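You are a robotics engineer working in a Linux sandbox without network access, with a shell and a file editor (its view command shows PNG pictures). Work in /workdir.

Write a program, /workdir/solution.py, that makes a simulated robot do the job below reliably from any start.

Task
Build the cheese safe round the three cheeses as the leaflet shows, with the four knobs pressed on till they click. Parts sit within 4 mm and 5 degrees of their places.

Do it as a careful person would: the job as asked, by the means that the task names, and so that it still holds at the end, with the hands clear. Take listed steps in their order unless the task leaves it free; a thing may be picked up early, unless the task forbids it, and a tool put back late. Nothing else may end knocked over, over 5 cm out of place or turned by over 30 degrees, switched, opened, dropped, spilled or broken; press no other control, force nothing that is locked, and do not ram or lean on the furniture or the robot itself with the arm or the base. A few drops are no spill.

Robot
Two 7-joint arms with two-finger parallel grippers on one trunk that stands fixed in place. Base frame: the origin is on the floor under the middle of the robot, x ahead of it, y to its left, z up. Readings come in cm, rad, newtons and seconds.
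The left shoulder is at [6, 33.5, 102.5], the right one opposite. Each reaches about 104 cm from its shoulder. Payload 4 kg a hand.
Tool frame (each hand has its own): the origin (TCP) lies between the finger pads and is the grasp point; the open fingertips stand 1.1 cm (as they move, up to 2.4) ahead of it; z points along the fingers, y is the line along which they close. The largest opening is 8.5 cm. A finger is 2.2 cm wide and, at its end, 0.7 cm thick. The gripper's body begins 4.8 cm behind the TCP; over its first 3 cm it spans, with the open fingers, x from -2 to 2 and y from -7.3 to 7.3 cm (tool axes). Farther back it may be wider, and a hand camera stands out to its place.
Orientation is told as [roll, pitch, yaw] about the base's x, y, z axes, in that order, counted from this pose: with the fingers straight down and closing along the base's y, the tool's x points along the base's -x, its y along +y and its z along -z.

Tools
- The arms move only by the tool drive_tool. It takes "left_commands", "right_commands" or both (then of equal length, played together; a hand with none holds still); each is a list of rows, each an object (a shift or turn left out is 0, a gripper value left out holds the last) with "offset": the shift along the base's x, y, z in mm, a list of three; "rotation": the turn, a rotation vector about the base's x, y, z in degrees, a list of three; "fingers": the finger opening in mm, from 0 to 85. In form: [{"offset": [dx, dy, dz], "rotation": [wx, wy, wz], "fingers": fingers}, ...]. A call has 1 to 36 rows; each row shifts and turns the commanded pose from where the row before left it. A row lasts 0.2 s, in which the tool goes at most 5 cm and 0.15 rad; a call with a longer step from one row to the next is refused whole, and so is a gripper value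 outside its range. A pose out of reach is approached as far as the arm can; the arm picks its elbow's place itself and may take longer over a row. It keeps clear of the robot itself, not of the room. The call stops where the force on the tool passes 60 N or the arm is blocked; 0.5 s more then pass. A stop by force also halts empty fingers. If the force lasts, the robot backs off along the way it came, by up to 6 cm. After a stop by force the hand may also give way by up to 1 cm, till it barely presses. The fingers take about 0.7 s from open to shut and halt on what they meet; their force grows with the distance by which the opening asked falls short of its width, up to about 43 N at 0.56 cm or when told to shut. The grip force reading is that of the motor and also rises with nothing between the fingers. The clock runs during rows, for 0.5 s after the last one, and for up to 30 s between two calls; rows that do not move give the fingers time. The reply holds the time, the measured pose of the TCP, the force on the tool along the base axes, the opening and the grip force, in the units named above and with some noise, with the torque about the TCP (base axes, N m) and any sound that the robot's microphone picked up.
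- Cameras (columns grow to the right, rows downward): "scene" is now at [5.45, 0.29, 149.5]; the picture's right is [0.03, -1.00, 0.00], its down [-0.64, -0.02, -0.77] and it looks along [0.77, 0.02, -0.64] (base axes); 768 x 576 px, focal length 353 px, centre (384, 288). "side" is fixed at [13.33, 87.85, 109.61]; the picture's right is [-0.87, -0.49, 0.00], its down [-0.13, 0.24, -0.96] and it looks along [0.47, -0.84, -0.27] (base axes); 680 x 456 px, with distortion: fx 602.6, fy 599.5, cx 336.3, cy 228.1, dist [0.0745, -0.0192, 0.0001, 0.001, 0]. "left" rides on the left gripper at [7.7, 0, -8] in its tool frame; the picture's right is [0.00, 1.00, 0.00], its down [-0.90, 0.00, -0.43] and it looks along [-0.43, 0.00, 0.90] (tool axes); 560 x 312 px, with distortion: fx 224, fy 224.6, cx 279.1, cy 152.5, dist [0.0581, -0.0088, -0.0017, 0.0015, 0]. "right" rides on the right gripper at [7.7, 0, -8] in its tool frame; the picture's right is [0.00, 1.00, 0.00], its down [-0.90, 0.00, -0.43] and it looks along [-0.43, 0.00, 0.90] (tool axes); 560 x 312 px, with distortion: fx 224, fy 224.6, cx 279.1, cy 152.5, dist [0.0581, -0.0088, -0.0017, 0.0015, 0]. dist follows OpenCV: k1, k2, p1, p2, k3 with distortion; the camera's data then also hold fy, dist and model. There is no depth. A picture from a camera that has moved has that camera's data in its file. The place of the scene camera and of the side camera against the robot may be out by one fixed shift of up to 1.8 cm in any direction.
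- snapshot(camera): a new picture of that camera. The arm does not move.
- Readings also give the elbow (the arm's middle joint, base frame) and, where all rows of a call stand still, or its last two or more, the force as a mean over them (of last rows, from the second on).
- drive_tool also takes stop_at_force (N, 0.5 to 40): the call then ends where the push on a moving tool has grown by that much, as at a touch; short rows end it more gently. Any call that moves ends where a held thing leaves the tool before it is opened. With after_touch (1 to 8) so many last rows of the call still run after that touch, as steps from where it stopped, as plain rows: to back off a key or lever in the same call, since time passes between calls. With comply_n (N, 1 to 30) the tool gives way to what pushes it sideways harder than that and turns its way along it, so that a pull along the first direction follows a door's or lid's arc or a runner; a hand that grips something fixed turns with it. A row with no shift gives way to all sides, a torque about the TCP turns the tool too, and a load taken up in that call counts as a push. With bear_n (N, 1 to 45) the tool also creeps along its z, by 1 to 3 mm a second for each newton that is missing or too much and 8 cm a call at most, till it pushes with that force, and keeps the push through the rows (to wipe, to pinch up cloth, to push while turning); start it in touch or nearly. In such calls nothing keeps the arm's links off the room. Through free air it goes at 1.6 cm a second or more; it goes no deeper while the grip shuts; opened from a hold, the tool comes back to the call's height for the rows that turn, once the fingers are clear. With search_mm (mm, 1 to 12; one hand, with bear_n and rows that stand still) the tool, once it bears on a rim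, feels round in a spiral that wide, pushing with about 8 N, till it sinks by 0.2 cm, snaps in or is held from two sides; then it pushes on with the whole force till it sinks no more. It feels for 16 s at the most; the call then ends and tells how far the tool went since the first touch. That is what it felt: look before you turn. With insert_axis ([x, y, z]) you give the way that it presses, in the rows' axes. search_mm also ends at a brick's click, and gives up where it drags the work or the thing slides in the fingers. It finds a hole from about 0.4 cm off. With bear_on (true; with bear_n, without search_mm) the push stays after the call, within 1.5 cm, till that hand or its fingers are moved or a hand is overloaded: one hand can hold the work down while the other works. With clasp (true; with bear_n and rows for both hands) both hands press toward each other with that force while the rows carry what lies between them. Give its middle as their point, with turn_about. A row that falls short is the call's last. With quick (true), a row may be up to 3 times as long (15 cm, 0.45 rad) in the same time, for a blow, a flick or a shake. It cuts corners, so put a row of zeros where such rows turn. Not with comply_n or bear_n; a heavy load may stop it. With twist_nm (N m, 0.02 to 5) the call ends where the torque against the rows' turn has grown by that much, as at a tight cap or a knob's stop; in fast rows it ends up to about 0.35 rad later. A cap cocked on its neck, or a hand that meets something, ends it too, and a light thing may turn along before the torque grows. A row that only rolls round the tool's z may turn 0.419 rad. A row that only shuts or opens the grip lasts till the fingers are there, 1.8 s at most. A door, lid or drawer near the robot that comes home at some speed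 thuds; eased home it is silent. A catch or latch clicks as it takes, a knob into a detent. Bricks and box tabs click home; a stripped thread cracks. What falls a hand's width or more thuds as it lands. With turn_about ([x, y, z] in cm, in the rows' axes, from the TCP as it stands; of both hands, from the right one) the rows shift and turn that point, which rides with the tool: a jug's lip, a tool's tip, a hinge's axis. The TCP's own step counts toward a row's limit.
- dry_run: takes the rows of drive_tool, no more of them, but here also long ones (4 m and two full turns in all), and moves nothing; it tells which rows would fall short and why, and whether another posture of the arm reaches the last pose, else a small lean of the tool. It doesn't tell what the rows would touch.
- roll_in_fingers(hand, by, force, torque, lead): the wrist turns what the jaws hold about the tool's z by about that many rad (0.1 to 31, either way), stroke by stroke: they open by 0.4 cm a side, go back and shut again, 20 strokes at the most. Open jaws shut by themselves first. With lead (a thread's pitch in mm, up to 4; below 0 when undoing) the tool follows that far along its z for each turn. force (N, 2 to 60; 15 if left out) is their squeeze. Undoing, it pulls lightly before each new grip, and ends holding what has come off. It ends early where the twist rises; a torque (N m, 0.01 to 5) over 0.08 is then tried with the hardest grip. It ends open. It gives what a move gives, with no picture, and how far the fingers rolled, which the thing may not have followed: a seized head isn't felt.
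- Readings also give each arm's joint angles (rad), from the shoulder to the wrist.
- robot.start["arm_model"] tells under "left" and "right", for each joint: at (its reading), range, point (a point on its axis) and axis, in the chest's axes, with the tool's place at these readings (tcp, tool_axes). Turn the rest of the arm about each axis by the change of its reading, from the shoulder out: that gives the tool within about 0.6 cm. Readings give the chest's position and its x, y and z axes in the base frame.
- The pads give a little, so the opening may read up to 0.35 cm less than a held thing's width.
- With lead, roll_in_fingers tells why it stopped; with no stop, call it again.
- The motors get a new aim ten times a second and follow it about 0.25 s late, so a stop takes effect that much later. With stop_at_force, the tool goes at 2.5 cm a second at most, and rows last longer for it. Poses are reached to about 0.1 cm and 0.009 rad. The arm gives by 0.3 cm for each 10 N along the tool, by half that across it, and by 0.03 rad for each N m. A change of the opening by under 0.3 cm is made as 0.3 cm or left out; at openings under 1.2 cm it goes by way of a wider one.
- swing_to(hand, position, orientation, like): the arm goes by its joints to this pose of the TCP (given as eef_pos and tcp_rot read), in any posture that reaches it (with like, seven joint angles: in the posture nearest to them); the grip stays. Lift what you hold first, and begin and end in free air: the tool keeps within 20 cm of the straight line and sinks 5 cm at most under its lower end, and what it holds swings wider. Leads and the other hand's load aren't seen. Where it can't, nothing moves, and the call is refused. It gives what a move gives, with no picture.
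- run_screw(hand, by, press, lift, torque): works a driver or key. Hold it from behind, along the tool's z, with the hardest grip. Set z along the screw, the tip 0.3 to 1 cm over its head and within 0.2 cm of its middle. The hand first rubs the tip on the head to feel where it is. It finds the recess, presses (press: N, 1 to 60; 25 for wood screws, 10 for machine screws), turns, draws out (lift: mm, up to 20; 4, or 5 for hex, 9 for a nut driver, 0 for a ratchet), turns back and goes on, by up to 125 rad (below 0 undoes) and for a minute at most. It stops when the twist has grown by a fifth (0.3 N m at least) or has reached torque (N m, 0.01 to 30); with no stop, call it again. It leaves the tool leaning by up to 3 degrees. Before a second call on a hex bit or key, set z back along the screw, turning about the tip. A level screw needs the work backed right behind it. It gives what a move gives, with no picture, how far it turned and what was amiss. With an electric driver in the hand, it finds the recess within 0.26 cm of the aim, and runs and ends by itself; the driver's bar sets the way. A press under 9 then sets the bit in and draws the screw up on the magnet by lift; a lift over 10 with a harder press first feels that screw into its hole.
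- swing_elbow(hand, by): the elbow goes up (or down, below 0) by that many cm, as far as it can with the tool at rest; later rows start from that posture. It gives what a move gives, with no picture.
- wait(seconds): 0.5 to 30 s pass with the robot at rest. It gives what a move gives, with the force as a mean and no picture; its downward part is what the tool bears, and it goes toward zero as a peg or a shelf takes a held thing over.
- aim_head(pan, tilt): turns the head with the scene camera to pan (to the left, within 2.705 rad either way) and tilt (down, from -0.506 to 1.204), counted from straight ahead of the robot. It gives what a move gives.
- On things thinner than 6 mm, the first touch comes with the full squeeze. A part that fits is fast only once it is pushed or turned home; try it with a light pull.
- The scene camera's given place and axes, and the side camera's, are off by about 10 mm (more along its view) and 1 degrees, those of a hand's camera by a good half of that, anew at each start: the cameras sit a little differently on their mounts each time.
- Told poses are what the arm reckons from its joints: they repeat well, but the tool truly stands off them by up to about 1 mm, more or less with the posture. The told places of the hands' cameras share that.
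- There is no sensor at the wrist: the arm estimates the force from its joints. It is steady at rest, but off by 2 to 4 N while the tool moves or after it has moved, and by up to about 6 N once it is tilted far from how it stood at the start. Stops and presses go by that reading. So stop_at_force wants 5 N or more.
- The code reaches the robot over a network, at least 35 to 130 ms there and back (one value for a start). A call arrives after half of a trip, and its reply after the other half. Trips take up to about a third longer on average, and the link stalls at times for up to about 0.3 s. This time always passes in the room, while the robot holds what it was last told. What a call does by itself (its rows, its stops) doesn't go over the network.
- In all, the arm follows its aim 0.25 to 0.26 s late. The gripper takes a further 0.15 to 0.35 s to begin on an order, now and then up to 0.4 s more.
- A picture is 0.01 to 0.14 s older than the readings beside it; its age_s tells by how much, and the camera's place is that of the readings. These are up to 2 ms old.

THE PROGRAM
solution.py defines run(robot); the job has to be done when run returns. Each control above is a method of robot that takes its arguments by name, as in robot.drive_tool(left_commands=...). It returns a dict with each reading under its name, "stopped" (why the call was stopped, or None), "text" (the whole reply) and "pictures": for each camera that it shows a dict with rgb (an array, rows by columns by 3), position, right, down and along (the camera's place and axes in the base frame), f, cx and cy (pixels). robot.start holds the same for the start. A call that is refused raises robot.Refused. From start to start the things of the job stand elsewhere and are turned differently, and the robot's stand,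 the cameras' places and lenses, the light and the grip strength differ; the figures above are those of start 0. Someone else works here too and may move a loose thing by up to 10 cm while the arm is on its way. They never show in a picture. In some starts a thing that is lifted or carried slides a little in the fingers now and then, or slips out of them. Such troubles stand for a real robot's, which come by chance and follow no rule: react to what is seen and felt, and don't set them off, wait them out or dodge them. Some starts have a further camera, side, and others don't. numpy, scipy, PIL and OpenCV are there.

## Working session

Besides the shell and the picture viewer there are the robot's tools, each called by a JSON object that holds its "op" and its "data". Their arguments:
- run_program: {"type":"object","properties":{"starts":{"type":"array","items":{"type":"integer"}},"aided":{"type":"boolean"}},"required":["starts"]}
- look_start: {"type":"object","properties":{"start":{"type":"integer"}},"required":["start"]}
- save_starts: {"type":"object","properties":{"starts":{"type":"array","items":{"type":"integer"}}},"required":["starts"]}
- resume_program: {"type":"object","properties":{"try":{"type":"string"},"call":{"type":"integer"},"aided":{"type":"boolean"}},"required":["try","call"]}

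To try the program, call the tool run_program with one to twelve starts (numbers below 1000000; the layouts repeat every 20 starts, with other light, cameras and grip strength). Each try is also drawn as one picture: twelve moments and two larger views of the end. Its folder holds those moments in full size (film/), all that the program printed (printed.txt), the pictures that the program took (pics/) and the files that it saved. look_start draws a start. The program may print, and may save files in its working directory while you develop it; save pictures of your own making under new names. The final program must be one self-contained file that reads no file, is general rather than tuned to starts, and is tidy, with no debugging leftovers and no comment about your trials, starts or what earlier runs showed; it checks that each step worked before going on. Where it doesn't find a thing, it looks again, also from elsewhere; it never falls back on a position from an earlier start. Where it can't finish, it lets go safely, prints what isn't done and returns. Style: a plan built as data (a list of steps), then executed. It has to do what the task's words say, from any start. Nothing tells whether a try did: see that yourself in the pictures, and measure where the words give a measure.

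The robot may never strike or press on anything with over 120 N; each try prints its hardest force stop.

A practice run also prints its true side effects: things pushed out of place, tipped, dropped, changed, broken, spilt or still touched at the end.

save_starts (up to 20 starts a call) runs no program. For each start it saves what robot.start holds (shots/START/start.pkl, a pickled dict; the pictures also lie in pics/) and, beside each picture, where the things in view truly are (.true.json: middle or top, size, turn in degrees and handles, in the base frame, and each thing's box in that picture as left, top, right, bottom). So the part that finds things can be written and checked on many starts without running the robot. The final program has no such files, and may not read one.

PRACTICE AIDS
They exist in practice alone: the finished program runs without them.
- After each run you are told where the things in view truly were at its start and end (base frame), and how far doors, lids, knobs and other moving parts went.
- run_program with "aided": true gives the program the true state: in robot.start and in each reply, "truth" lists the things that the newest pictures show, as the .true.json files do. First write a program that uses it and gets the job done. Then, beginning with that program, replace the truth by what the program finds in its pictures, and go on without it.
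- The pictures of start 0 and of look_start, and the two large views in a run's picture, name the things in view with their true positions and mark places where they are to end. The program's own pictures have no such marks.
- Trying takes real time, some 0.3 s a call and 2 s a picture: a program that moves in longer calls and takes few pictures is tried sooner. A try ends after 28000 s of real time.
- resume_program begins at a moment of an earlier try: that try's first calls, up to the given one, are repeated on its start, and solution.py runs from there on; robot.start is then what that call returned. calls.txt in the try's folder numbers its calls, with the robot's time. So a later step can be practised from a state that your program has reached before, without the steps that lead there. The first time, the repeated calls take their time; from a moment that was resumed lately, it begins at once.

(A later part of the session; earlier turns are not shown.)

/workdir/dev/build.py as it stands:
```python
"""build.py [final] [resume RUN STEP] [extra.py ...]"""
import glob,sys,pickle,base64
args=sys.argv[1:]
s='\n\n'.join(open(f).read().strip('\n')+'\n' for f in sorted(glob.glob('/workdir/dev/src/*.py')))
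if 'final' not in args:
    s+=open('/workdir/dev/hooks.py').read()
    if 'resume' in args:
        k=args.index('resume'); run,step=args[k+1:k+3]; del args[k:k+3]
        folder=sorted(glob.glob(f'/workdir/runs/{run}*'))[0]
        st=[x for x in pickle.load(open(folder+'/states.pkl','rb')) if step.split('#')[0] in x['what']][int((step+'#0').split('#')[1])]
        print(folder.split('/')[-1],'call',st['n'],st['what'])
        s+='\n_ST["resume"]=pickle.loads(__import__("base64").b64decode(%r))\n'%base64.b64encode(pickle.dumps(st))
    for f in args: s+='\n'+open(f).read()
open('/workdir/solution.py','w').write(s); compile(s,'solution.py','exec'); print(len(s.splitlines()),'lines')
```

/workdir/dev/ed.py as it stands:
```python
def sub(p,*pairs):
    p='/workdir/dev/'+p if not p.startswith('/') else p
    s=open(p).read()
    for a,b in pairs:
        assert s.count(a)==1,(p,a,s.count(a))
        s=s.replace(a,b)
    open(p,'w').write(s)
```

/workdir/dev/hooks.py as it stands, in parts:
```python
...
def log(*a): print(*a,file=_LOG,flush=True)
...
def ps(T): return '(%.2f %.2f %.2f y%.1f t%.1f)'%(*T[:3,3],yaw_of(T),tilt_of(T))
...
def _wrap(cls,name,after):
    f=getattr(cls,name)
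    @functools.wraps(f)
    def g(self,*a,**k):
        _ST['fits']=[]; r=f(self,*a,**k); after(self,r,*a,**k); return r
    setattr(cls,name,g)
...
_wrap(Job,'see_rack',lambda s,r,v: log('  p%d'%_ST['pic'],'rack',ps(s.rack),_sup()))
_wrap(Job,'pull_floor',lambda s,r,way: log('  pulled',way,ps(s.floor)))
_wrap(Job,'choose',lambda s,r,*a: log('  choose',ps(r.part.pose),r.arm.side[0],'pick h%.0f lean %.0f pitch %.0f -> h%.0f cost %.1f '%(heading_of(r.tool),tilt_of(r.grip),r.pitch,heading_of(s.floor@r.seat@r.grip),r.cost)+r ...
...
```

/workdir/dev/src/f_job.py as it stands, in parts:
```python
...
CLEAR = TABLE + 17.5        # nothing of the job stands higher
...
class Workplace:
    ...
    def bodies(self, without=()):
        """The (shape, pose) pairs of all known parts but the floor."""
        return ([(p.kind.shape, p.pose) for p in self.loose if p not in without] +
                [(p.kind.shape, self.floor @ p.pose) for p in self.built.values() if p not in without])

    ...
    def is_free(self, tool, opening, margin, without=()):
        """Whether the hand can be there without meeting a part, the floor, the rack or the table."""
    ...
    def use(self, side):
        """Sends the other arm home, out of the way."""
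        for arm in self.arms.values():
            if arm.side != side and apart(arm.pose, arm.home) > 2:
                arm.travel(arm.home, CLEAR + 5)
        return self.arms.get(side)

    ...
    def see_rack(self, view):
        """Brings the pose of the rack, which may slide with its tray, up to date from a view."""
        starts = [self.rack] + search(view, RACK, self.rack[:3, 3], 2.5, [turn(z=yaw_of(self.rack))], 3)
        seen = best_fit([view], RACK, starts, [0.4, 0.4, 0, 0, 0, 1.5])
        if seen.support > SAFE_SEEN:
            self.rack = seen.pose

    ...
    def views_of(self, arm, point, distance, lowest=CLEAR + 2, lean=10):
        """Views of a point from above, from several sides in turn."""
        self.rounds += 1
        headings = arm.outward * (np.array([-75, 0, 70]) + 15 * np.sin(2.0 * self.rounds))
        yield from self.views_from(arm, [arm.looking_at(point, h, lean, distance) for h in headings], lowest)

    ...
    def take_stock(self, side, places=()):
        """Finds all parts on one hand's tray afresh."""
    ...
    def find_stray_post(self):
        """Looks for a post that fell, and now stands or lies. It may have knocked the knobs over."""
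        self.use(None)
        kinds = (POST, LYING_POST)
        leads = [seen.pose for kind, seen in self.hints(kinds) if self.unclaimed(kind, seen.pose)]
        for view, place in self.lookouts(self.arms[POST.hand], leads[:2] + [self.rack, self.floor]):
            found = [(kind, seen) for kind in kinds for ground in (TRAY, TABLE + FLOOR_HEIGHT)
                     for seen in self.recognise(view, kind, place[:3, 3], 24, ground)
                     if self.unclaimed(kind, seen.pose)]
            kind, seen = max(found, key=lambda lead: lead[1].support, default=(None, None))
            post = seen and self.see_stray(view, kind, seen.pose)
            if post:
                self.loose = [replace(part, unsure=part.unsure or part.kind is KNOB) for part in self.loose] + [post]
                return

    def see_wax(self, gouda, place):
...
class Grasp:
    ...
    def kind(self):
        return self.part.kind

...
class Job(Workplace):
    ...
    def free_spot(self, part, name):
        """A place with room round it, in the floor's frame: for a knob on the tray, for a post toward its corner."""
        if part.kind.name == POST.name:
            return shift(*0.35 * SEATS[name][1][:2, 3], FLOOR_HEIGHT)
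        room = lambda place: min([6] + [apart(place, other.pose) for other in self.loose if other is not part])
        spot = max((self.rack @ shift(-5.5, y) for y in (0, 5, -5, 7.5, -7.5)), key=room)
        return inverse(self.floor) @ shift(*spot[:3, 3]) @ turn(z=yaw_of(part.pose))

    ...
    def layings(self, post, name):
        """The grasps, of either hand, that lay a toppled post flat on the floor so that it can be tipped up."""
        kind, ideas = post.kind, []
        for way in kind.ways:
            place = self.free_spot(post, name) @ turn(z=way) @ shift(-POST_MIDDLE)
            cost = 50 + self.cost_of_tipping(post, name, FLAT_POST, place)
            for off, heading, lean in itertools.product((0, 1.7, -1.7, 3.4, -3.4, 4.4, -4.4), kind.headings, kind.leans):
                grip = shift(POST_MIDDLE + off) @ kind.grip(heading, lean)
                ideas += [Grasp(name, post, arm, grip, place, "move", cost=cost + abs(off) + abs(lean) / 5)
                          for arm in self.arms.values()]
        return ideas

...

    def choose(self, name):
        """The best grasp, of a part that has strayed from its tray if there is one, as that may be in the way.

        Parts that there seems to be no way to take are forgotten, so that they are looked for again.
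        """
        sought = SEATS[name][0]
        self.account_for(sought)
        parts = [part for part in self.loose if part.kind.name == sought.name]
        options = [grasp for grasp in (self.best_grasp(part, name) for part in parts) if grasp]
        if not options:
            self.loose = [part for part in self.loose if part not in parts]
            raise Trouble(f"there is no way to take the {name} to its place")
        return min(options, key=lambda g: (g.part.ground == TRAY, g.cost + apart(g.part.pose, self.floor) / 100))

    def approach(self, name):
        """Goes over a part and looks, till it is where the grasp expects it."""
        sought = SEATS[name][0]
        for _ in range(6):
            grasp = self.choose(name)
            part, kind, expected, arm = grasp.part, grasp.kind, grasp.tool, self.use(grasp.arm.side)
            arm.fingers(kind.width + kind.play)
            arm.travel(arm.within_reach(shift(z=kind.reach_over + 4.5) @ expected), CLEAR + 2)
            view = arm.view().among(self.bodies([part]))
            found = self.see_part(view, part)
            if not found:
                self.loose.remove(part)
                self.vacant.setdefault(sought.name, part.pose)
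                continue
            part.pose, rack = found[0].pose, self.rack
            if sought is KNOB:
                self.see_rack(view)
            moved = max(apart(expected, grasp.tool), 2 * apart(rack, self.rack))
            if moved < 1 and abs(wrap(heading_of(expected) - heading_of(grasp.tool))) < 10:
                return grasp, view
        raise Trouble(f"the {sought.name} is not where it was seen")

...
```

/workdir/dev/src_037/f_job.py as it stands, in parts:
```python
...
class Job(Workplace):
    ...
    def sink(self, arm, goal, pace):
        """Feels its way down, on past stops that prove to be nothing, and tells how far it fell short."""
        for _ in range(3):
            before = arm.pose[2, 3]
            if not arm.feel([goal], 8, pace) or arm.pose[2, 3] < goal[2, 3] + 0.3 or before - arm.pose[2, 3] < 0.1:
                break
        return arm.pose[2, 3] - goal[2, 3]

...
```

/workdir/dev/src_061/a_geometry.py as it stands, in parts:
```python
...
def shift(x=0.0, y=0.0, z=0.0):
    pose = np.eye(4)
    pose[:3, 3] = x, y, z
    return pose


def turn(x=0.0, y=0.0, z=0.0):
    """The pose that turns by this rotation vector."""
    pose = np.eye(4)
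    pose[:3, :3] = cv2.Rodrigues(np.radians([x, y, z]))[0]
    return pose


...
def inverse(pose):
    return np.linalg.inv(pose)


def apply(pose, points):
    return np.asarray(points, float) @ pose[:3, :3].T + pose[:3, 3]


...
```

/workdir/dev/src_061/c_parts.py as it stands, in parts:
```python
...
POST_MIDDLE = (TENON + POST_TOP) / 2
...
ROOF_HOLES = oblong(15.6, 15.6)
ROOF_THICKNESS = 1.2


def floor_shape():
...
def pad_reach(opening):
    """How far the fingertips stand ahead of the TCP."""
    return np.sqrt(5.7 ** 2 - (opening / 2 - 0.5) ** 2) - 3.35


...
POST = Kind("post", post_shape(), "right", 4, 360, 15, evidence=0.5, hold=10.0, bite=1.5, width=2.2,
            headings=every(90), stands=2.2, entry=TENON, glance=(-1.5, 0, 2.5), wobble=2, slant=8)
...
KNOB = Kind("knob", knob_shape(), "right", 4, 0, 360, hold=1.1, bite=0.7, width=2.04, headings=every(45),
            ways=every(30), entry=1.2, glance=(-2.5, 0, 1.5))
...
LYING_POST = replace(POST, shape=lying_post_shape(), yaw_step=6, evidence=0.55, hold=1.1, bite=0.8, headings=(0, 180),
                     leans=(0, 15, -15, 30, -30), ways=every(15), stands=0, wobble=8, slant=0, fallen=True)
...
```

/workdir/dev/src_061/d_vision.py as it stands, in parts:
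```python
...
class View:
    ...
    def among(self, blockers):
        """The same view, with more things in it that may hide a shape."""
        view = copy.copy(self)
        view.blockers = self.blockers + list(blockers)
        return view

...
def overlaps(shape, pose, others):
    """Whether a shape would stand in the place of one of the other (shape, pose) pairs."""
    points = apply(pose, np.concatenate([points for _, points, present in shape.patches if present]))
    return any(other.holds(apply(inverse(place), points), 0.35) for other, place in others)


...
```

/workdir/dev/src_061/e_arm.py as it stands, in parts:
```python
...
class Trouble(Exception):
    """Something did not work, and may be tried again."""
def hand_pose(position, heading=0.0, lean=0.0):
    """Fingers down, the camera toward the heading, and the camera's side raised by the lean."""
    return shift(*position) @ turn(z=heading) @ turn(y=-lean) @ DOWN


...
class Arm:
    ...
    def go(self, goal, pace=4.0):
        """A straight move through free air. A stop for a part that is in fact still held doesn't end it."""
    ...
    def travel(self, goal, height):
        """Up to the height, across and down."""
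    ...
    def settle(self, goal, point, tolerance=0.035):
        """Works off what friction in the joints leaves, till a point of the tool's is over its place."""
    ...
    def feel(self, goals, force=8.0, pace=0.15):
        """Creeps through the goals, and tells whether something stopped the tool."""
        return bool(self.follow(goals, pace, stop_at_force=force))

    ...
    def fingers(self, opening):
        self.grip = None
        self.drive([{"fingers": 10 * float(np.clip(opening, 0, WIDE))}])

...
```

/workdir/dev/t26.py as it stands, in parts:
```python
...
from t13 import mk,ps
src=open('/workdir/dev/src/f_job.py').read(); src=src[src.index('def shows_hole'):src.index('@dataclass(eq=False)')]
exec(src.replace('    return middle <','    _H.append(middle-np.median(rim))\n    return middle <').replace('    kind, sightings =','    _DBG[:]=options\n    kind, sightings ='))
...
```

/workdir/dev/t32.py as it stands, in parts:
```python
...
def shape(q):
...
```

```bash
cd /workdir/dev && python3 - <<'EOF'
from ed import sub
sub('src/f_job.py',
('''            self.loose = [part for part in self.loose if part not in parts]
            raise Trouble(f"there is no way''','''            self.loose = [part for part in self.loose if part not in parts]
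            if [part.kind for part in parts] == [LYING_POST]:
                self.shove(*parts)
            raise Trouble(f"there is no way'''),
('''    def choose(self, name):
''','''    def shove(self, post):
        """Pushes a post that lies in the channel behind the empty rack on to the tray's rim, past the panes' ends."""
        arm = self.use(POST.hand)
        for view in itertools.islice(self.views_of(arm, self.rack[:3, 3], 26), 2):
            self.see_rack(view.among(self.bodies() + [(post.kind.shape, post.pose)]))
        x, y, _ = apply(inverse(self.rack) @ post.pose, (POST_MIDDLE, 0, 0))
        start, end, clear = (self.rack @ hand_pose((CHANNEL, -np.sign(y) * behind, 0.5)) @ shift(z=-pad_reach(0))
                             for behind in (9.7, 4, 4.6))
        if abs(x - CHANNEL) < 2 and abs(y) < 6 and self.is_free(start, 0, 0.15):
            arm.fingers(0)
            arm.travel(shift(z=10) @ start, CLEAR + 2)
            arm.settle(shift(z=10) @ start, (0, 0, 2), 0.08)
            if arm.sink(start, 0.4) < 0.6:
                arm.feel([end, clear], 12, 0.3)
            arm.go(shift(z=10) @ arm.pose, 1.5)

    def choose(self, name):
'''),
('''            if sought is KNOB:
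                self.see_rack(view)''','''            if kind is KNOB or kind.fallen:
                self.see_rack(view)'''),
('''        """Looks for a post that fell, and now stands or lies. It may have knocked the knobs over."""''',
'''        """Looks for a post that fell, and now stands or lies, and then for all that it may have knocked."""'''),
('''                self.loose = [replace(part, unsure=part.unsure or part.kind is KNOB) for part in self.loose] + [post]
                return
''','''                self.loose.append(post)
                self.knob_fell = True
                return self.take_stock(POST.hand, [self.rack @ shift(5)])
'''),
('''            for off, heading, lean in itertools.product((0, 1.7, -1.7, 3.4, -3.4, 4.4, -4.4), kind.headings, kind.leans):
''','''            for off, heading, lean in itertools.product(offs, kind.headings, kind.leans):
'''),
('''        kind, ideas = post.kind, []
        for way in kind.ways:
            place = self.free_spot(post, name) @ turn(z=way) @ shift(-POST_MIDDLE)''','''        kind, offs, ideas = post.kind, (0, 1.7, -1.7, 3.4, -3.4, 4.4, -4.4), []
        for way in kind.ways:
            place = self.free_spot(post, name) @ turn(z=way) @ shift(-POST_MIDDLE)'''))
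sub('src/c_parts.py',('''ROOF_THICKNESS = 1.2
''','''ROOF_THICKNESS = 1.2
CHANNEL = 3.35      # how far behind the rack's middle the gap between it and the cleats lies
'''))
sub('src/d_vision.py',('''    points = apply(pose, np.concatenate([points for _, points, present in shape.patches if present]))
''','''    tops = np.concatenate([points for _, points, present in shape.patches if present])
    points = apply(pose, np.r_[tops, tops * (1, 1, 0.5)])
'''))
sub('hooks.py',("_wrap(Job,'pull_floor'","_wrap(Job,'shove',lambda s,r,p: log('  SHOVED',ps(p.pose),ps(s.rack)))\n_wrap(Job,'pull_floor'"))
EOF
grep -n "^==" ../runs/061_start130/log.txt | tail -12;  grep -n "^==" ../runs/060_start602/log.txt | tail -9; cat ../runs/061_start130/calls.txt | tail -3
```

```text
58:== note where the rack is  (call 113, 215 s real)
59:== stand the back left post  (call 113, 215 s real)
70:== stand the back left post  (call 137, 239 s real)
113:== stand the back right post  (call 260, 379 s real)
127:== stand the front left post  (call 296, 415 s real)
137:== stand the front left post  (call 322, 432 s real)
203:== stand the front right post  (call 493, 711 s real)
205:== stand the front right post  (call 497, 719 s real)
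250:== stand the front right post  (call 610, 913 s real)
296:== stand the front right post  (call 719, 1081 s real)
341:== stand the front right post  (call 835, 1223 s real)
393:== stand the front right post  (call 977, 1392 s real)
78:== stand the back right post  (call 166, 449 s real)
88:== stand the back right post  (call 192, 472 s real)
130:== stand the front left post  (call 294, 783 s real)
158:== stand the front right post  (call 363, 882 s real)
160:== stand the front right post  (call 367, 895 s real)
185:== stand the front right post  (call 432, 1084 s real)
224:== stand the front right post  (call 677, 1376 s real)
248:== stand the front right post  (call 741, 1481 s real)
270:== stand the front right post  (call 796, 1581 s real)
1100 1892.2 s drive_tool
1101 1894.6 s drive_tool
1102 1895.9 s drive_tool
```

```bash
cd /workdir && echo "_ST['forget']=('post',)" > dev/x_forget.py && python3 dev/build.py resume 061_start130 'front right post#0' dev/x_forget.py && sed -n '490,496p' runs/061_start130/calls.txt
```

```text
061_start130 call 493 stand the front right post
2260 lines
490 789.0 s drive_tool
491 790.5 s drive_tool
492 791.6 s wait
493 791.6 s snapshot
494 797.5 s drive_tool
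495 798.3 s drive_tool
496 799.0 s drive_tool
```

{"op": "resume_program", "data": {"try": "061_start130", "call": 493}}

```text
start 130: the program ran to its end; ended at 2541 s after 1167 calls; force stops 0; side effects: none; picture: runs/062_start130/film.png
truly, at the start (base frame, cm): cheese safe floor middle [53.7, 5.8, 75.3], turned -88.0 degrees; grooved post middle [44.5, -18.0, 81.4], turned -95.0 degrees; grooved post middle [44.0, -23.1, 81.4], turned -5.0 degrees; grooved post middle [43.5, -28.3, 81.4], turned -95.0 degrees; grooved post middle [43.1, -33.5, 81.4], turned -5.0 degrees; gauze panel middle [49.8, -26.3, 79.3], turned -95.0 degrees; gauze panel middle [53.8, -26.6, 79.3], turned -95.0 degrees; gauze panel middle [57.8, -27.0, 79.3], turned -95.0 degrees; sliding gauze door middle [62.1, -27.4, 81.1], turned -95.0 degrees; small camembert middle [39.0, 45.3, 75.7], turned 0.0 degrees; blue cheese wedge middle [39.0, 37.5, 76.0], turned 0.0 degrees; waxed gouda block middle [39.0, 30.6, 75.7], turned 0.0 degrees; cheese safe roof middle [54.7, 38.0, 76.5], turned -90.0 degrees; brass knob middle [38.3, -17.4, 75.4], turned -95.0 degrees; brass knob middle [37.8, -22.6, 75.4], turned -95.0 degrees; brass knob middle [37.4, -27.8, 75.4], turned -95.0 degrees
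truly, at the end (base frame, cm): cheese safe floor middle [53.7, 5.8, 75.3], turned -88.0 degrees; grooved post middle [60.7, 13.2, 82.0], turned 1.0 degrees; grooved post middle [46.7, -1.7, 82.0], turned -179.0 degrees; grooved post middle [61.1, -1.2, 81.9], turned -88.0 degrees; grooved post middle [46.3, 12.8, 81.9], turned 92.0 degrees; gauze panel middle [60.9, 6.0, 81.5], turned -88.0 degrees; gauze panel middle [53.5, 12.9, 81.5], turned -178.0 degrees; gauze panel middle [53.9, -1.4, 81.5], turned -178.0 degrees; sliding gauze door middle [46.5, 5.5, 83.3], turned -88.0 degrees; small camembert middle [56.1, 8.6, 77.9], turned 2.0 degrees; blue cheese wedge middle [56.2, 2.4, 78.2], turned 1.0 degrees; waxed gouda block middle [50.3, 5.6, 77.9], turned -89.0 degrees; cheese safe roof middle [53.7, 5.8, 88.7], turned -88.0 degrees; brass knob middle [61.3, 13.8, 88.9], turned -125.0 degrees; brass knob middle [61.7, -1.8, 88.9], turned -92.0 degrees; brass knob middle [45.7, 13.3, 88.9], turned -152.0 degrees
The cheese safe is built.
```

```bash
cd /workdir; sed -n 1,110p runs/062_start130/log.txt | grep -v recognise | cut -c1-190; grep -c snap runs/062_start130/log.txt; cat dev/sum.py; python3 dev/sum.py 062
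```

```text
== stand the front right post  (call 493, 305 s real)
  p0 hints ['post 63,-1:0.88', 'post 63,14:0.81', 'post 47,-34:0.79', 'post 75,-2:0.73', 'post 62,14:0.69', 'post 61,-1:0.66', 'post 60,13:0.53']
  p5 twoview [-0.45 -0.14 2.26 | 2.0 5.2 0.4] 0.16 (59.33 12.81 73.53 y105.6 t15.2) last 0.10
  p5 STRAY lying (59.55 12.08 73.78 y105.1 t8.9) -> None 0.16 0.15 0.15 0.15 0.15
  p10 twoview [1.47 -0.16 1.33 | -4.6 16.2 0.8] 0.45 (59.17 -5.46 74.78 y91.5 t9.4) last 0.47
  p10 STRAY lying (58.94 -5.45 74.40 y90.0 t3.9) -> None 0.46 0.46 0.45 0.45 0.45
  p14 twoview [2.61 0.37 1.91 | -9.6 7.7 -1.7] 0.36 (58.60 -8.49 74.61 y89.8 t5.5) last 0.32
  p14 STRAY lying (58.43 -10.30 75.16 y89.8 t16.1) -> None 0.36 0.36 0.36 0.36 0.36
  p18 twoview [0.66 -0.29 -0.13 | 13.5 16.9 1.0] 0.42 (62.52 37.48 75.32 y-91.0 t18.5) last 0.38
  p18 STRAY lying (61.98 36.18 75.66 y-92.0 t9.6) -> None 0.42 0.42 0.42 0.41 0.41
  p22 twoview [0.19 -0.01 0.51 | -3.6 14.0 0.5] 0.69 (46.66 -21.43 75.31 y-94.0 t19.5) last 0.66
  p22 STRAY lying (46.76 -21.41 76.51 y-94.9 t16.0) -> (46.66 -21.43 75.31 y-94.0 t19.5) 0.69 0.69 0.68 0.68 0.68
  cast scene [-0.04 -0.03]
  p23 hints ['knob 38,-30:0.82', 'knob 39,-25:0.80', 'knob 38,-35:0.80', 'knob 39,-20:0.79', 'panel 60,-29:0.78', 'panel 56,-29:0.77', 'panel 50,-29:0.67', 'panel 117,-22:0.59', 'door 63,-29
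  stock ['post(47.02 -21.48 76.34 y-94.0', 'knob(36.84 -34.28 75.50 y-0.0', 'knob(37.14 -29.38 75.50 y-0.0', 'knob(37.77 -19.02 75.50 y-0.0', 'knob(37.57 -23.88 75.50 y-0.0', 'panel(53.68 -2
  p29 rack (43.56 -27.08 74.40 y-3.7 t0.0) 0.99 0.99 0.99 0.99 0.99
  p30 rack (43.57 -27.06 74.40 y-3.6 t0.0) 0.98 0.98 0.98 0.98 0.98
    #637 t1069 r {'stop_at_force': 8.0} [47.58, -17.58, 77.24] F [0.1, 0.4, 0.1] w 0.0 19.2  
    #638 t1074 r {'stop_at_force': 12} [47.18, -22.82, 77.14] F [0.9, -0.2, -1.1] w 0.0 19.6  
  SHOVED (46.66 -21.43 75.31 y-94.0 t19.5) (43.57 -27.06 74.40 y-3.6 t0.0)
  TROUBLE Trouble('there is no way to take the front right post to its place')
== stand the front right post  (call 644, 531 s real)
  p31 hints ['post 63,-1:0.87', 'post 49,-26:0.82', 'post 63,14:0.81', 'post 76,-1:0.73', 'post 62,14:0.70', 'post 62,-1:0.65', 'post 45,8:0.62', 'post 60,13:0.52', 'post 60,-2:0.50']
  p35 twoview [-1.65 1.58 -0.56 | 3.8 4.9 91.8] 0.25 (48.65 -22.03 72.68 y152.4 t5.7) last 0.15
  p35 STRAY standing (50.17 -19.05 74.41 y60.5 t0.2) -> None 0.25 0.25 0.23 0.23 0.22
  p40 twoview [-1.38 -1.52 -0.34 | -0.6 0.4 86.9] 0.42 (46.24 12.66 75.12 y-47.9 t8.5) last 0.38
  p40 STRAY standing (47.27 11.00 76.72 y-134.8 t7.9) -> None 0.43 0.43 0.43 0.42 0.42
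  p46 twoview [-1.72 -0.85 1.71 | -1.8 9.6 -2.2] 0.35 (49.06 26.49 78.03 y93.6 t16.3) last 0.40
  p46 STRAY lying (48.96 26.65 77.82 y95.4 t15.6) -> None 0.35 0.35 0.34 0.34 0.34
    #706 t1234 r {'hand': 'right', 'by': 2.945461868928817} [42.69, -25.93, 98.65] F [0.2, 1.1, -0.7] w 8.53 0.0  
  p50 twoview [0.43 -1.02 0.82 | -5.0 -3.8 -174.3] 0.42 (46.81 -30.24 73.29 y-178.1 t1.2) last 0.57
  p50 STRAY standing (47.71 -28.96 74.43 y-3.7 t4.0) -> None 0.42 0.42 0.41 0.41 0.40
  p54 twoview [0.34 0.04 2.13 | 0.2 11.6 -0.1] 0.84 (47.21 -24.75 74.17 y-94.1 t3.6) last 0.90
  p54 STRAY lying (47.20 -24.74 74.05 y-94.0 t3.2) -> (47.21 -24.75 74.17 y-94.1 t3.6) 0.84 0.84 0.84 0.83 0.83
  p55 hints ['knob 38,-30:0.82', 'knob 39,-25:0.81', 'knob 38,-35:0.81', 'knob 39,-20:0.80', 'panel 56,-29:0.78', 'panel 60,-29:0.77', 'panel 52,-29:0.72', 'door 64,-29:0.58', 'panel 117,-22
4
"""sum.py RUN : what is unusual in the logs"""
import sys,glob,re
for f in sorted(glob.glob(f'/workdir/runs/{sys.argv[1]}*/log.txt')):
    L=open(f).read().split('\n'); print('##',f.split('/')[-2],[l for l in L if 'calls' in l][-1:], 'swings',sum("'by'" in l for l in L),'snaps',sum('snap' in l for l in L))
    step=''; ch=[]; sq=0
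    for l in L:
        out=None
        if l.startswith('=='): step=re.sub(r'(stand|set down|slide in|put on|press on) the |  \(.*','',l[3:]); sq=0
        elif 'TROUBLE' in l or 'Error' in l or 'leant' in l or 'thud' in l: out=l
        elif 'stopped in' in l and 'changed by as much' not in l: out=l
        elif 'squeeze' in l:
            sq+=1
            if float(re.search(r'F (\S+)',l)[1])>3.3 and ' 0.000' not in l or sq==12: out=l
        elif 'NONE' in l: out=l
        elif ' near ' in l or 'twoview' in l:
            m=re.search(r'\[(.*?)\] (\S+)',l); v=[float(x) for x in m[1].replace('|','').split()]
            if max(map(abs,v[:3]))>(1.9 if 'near knob' in l else 0.6 if 'near' in l else 0.25) or float(m[2])<0.55 or max(map(abs,v[3:]))>4: out=l
        elif ' inspect ' in l:
            m=re.search(r'\[(.*?)\] (\S+)',l); v=[float(x) for x in m[1].replace('|','').split()]
            if any(k in step for k in('camem','wedge','gouda')) and 'check' not in step: ch.append('%.2f,%.2f,%.1f(%d)'%(v[0],v[1],v[5],sq))
            if max(abs(v[0]),abs(v[1]))>(0.9 if 'panel' in step or 'door' in step else 0.3) or abs(v[2])>0.3 or float(m[2])<0.5 or max(map(abs,v[3:]))>2.5: out=l.split('[(')[0]
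        elif ' held [' in l:
            m=re.search(r'\[(.*?)\] (.*)',l); v=[float(x) for x in m[1].replace('|','').split()]
            if max(map(abs,v[:3]))>0.7 or max(map(abs,v[3:]))>2.5 or max(map(float,m[2].split()[:2]))<0.45: out=l
        elif ' side [' in l:
            m=re.search(r'\[(.*?)\] (\S+)',l); v=[float(x) for x in m[1].replace('|','').split()]
            if max(map(abs,v[:3]))>0.7 or max(map(abs,v[3:]))>1.5 or float(m[2])<0.55: out=l
        elif ' grooves ' in l:
            m=re.search(r'\[(.*?)\]',l); v=[float(x) for x in m[1].replace('|','').split()]
            if 'False' in l or max(map(abs,v[:2]))>0.3: out=l
        elif ' safe ' in l:
            if 'False' in l or float(re.search(r'\) (\S+)',l)[1])<0.55: out=l.split('[(')[0]
        elif 'WAX' in l:
            ch.append('wax%s/%s'%(l.split()[3],l.split()[5]))
            if 'None' in l: out=l
        elif "'snap'" in l: ch.append('snap'+re.search(r'F \[.*, (\S+)\]',l)[1])
        elif l.startswith('  calibrate'): ch.append('cal'+l.split(' y')[1].split()[0]+'/'+l.split()[-1])
        elif any(k in l for k in('SLIP','SURVEY','PUTDOWN','ELBOW','2VIEWS',"'like'",'out of reach')) and 'aside' not in step: out=l
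        if out: print('  ',step,'|',re.sub(r'\s+',' ',out)[:int(sys.argv[2]) if len(sys.argv)>2 else 170])
    print('   cheeses',*ch)
## 062_start130 ['elbows 43.71 46.6 calls 1660 real 1542'] swings 6 snaps 4
   front right post |  p5 twoview [-0.45 -0.14 2.26 | 2.0 5.2 0.4] 0.16 (59.33 12.81 73.53 y105.6 t15.2) last 0.10
   front right post |  p10 twoview [1.47 -0.16 1.33 | -4.6 16.2 0.8] 0.45 (59.17 -5.46 74.78 y91.5 t9.4) last 0.47
   front right post |  p14 twoview [2.61 0.37 1.91 | -9.6 7.7 -1.7] 0.36 (58.60 -8.49 74.61 y89.8 t5.5) last 0.32
   front right post |  p18 twoview [0.66 -0.29 -0.13 | 13.5 16.9 1.0] 0.42 (62.52 37.48 75.32 y-91.0 t18.5) last 0.38
   front right post |  p22 twoview [0.19 -0.01 0.51 | -3.6 14.0 0.5] 0.69 (46.66 -21.43 75.31 y-94.0 t19.5) last 0.66
   front right post |  TROUBLE Trouble('there is no way to take the front right post to its place')
   front right post |  p35 twoview [-1.65 1.58 -0.56 | 3.8 4.9 91.8] 0.25 (48.65 -22.03 72.68 y152.4 t5.7) last 0.15
   front right post |  p40 twoview [-1.38 -1.52 -0.34 | -0.6 0.4 86.9] 0.42 (46.24 12.66 75.12 y-47.9 t8.5) last 0.38
   front right post |  p46 twoview [-1.72 -0.85 1.71 | -1.8 9.6 -2.2] 0.35 (49.06 26.49 78.03 y93.6 t16.3) last 0.40
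   front right post |  p50 twoview [0.43 -1.02 0.82 | -5.0 -3.8 -174.3] 0.42 (46.81 -30.24 73.29 y-178.1 t1.2) last 0.57
   front right post |  p54 twoview [0.34 0.04 2.13 | 0.2 11.6 -0.1] 0.84 (47.21 -24.75 74.17 y-94.1 t3.6) last 0.90
   front right post |  PUTDOWN (51.06 9.80 76.60 y-88.5 t0.0)
   front right post |  PUTDOWN (52.03 2.35 76.60 y-43.5 t90.0)
   front right post |  p64 near post NONE 0.46 0.45 0.45 0.45 0.44
   front right post |  p69 twoview [0.20 0.71 2.08 | 1.9 12.3 0.1] 0.76 (52.83 2.75 76.72 y-74.4 t0.6) last 0.79
   front right post |  PUTDOWN (51.06 9.80 76.60 y-88.5 t0.0)
   front right post |  PUTDOWN (52.03 2.35 76.60 y-43.5 t90.0)
   front right post |  p80 near post [-0.08 -0.06 -0.10 | -0.0 -0.0 -133.5] 0.79 (51.12 3.01 76.50 y-133.5 t0.2)
   back left knob |  p145 SURVEY [('upright', '(38.54 -19.14 74.49 y-0.0 t0.0)')] []
   back left knob |  p148 SURVEY [('upright', '(38.30 -24.04 74.49 y-0.0 t0.0)')] []
   back left knob |  p151 SURVEY [('upright', '(37.63 -34.43 74.48 y-0.0 t0.0)')] []
   back left knob |  p154 SURVEY [('upright', '(37.92 -29.50 74.46 y-0.0 t0.0)')] []
   cheeses 0.03,0.01,-0.0(8) 0.00,-0.04,0.2(1) wax10.0/0.91 0.07,-0.03,-0.1(2) wax10.1/-0.53 snap14.3 snap16.9 snap15.7 snap18.3
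```

```bash
cd /workdir && cat dev/src/a_geometry.py && python3 dev/build.py final && awk 'length>120{print FILENAME": "FNR}' solution.py && python3 - <<'EOF'
import ast,re
s=open('/workdir/solution.py').read(); t=ast.parse(s)
names=[n.name for n in ast.walk(t) if isinstance(n,(ast.FunctionDef,ast.ClassDef))]+[x.id for n in t.body if isinstance(n,ast.Assign) for tt in n.targets for x in ast.walk(tt) if isinstance(x,ast.Name)]
for n in set(names):
    if len(re.findall(r'\b'+n+r'\b',s))<2: print('unused',n)
for f in ast.walk(t):
    if isinstance(f,ast.FunctionDef):
        st={x.id for x in ast.walk(f) if isinstance(x,ast.Name) and isinstance(x.ctx,ast.Store)}|{a.arg for a in f.args.args}; ld={x.id for x in ast.walk(f) if isinstance(x,ast.Name) and isinstance(x.ctx,ast.Load)}
        u=st-ld-{'_','self'}
        if u: print(f.name,u)
EOF
```

```text
"""Builds the cheese safe round the three cheeses, as its leaflet shows.

Lengths are in cm and angles in degrees. A pose is a 4 x 4 matrix in the base frame.
"""
import copy
import itertools
from collections.abc import Callable
from dataclasses import dataclass, replace
from functools import cache

import cv2
import numpy as np
from scipy.spatial import ConvexHull
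from scipy.spatial.transform import Rotation


# ---------------------------------------------------------------- poses

def shift(x=0.0, y=0.0, z=0.0):
    pose = np.eye(4)
    pose[:3, 3] = x, y, z
    return pose


def turn(x=0.0, y=0.0, z=0.0):
    """The pose that turns by this rotation vector."""
    pose = np.eye(4)
    pose[:3, :3] = cv2.Rodrigues(np.radians([x, y, z]))[0]
    return pose


def nudge(six):
    return shift(*six[:3]) @ turn(*six[3:])


def inverse(pose):
    return np.linalg.inv(pose)


def apply(pose, points):
    return np.asarray(points, float) @ pose[:3, :3].T + pose[:3, 3]


def rotation_vector(pose):
    return Rotation.from_matrix(pose[:3, :3]).as_rotvec(degrees=True)


def yaw_of(pose):
    """The direction of a pose's x, read from its y so that a lean about y leaves it alone."""
    return np.degrees(np.arctan2(-pose[0, 1], pose[1, 1]))


def slope_of(pose):
    """How far a pose's x points downward."""
    return -np.degrees(np.arcsin(pose[2, 0]))


def at_level(pose, z):
    return shift(z=z - pose[2, 3]) @ pose


def wrap(angle, period=360):
    return (angle + period / 2) % period - period / 2


def apart(a, b):
    """The level distance between two poses."""
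    return np.linalg.norm(a[:2, 3] - b[:2, 3])


def unit(vectors):
    return vectors / (np.linalg.norm(vectors, axis=-1, keepdims=True) + 1e-9)


def solve(residuals, spread, start=None, rounds=4):
    """Robust least squares, each unknown held to zero by its prior spread.

    The residuals are in units of their own error.
    """
    spread = np.asarray(spread, float)
    free = np.flatnonzero(spread)
    x = np.zeros(len(spread)) if start is None else start.copy()
    now = residuals(x)
    slopes = np.stack([(residuals(x + np.eye(len(x))[k] * 0.01) - now) / 0.01 for k in free], 1)
    prior = np.diag(spread[free] ** -2.0)
    for k in range(rounds):
        scale = max(1.0, 1.5 * np.median(abs(now))) if k == 0 else 1.0
        weighted = slopes.T / (1 + (now / scale) ** 2)
        normal = weighted @ slopes + prior
        x[free] -= np.linalg.solve(normal, weighted @ now + prior @ x[free])
        now = residuals(x)
    return x

2128 lines
```

```bash
cd /workdir && ls runs | tail -3 && rm -rf dev/src_063 && cp -r dev/src dev/src_063 && python3 dev/build.py && grep -n -i -E "slip|trial|start [0-9]|run [0-9]" dev/src/*.py
```

```text
061_start601
061_start604
062_start130
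2256 lines
dev/src/f_job.py:922:    def note_slip(self, grasp):
dev/src/f_job.py:923:        """A part that slipped out is first sought on its seat, if it was over that, or else where it came from.
dev/src/f_job.py:940:                    self.note_slip(self.held)
```

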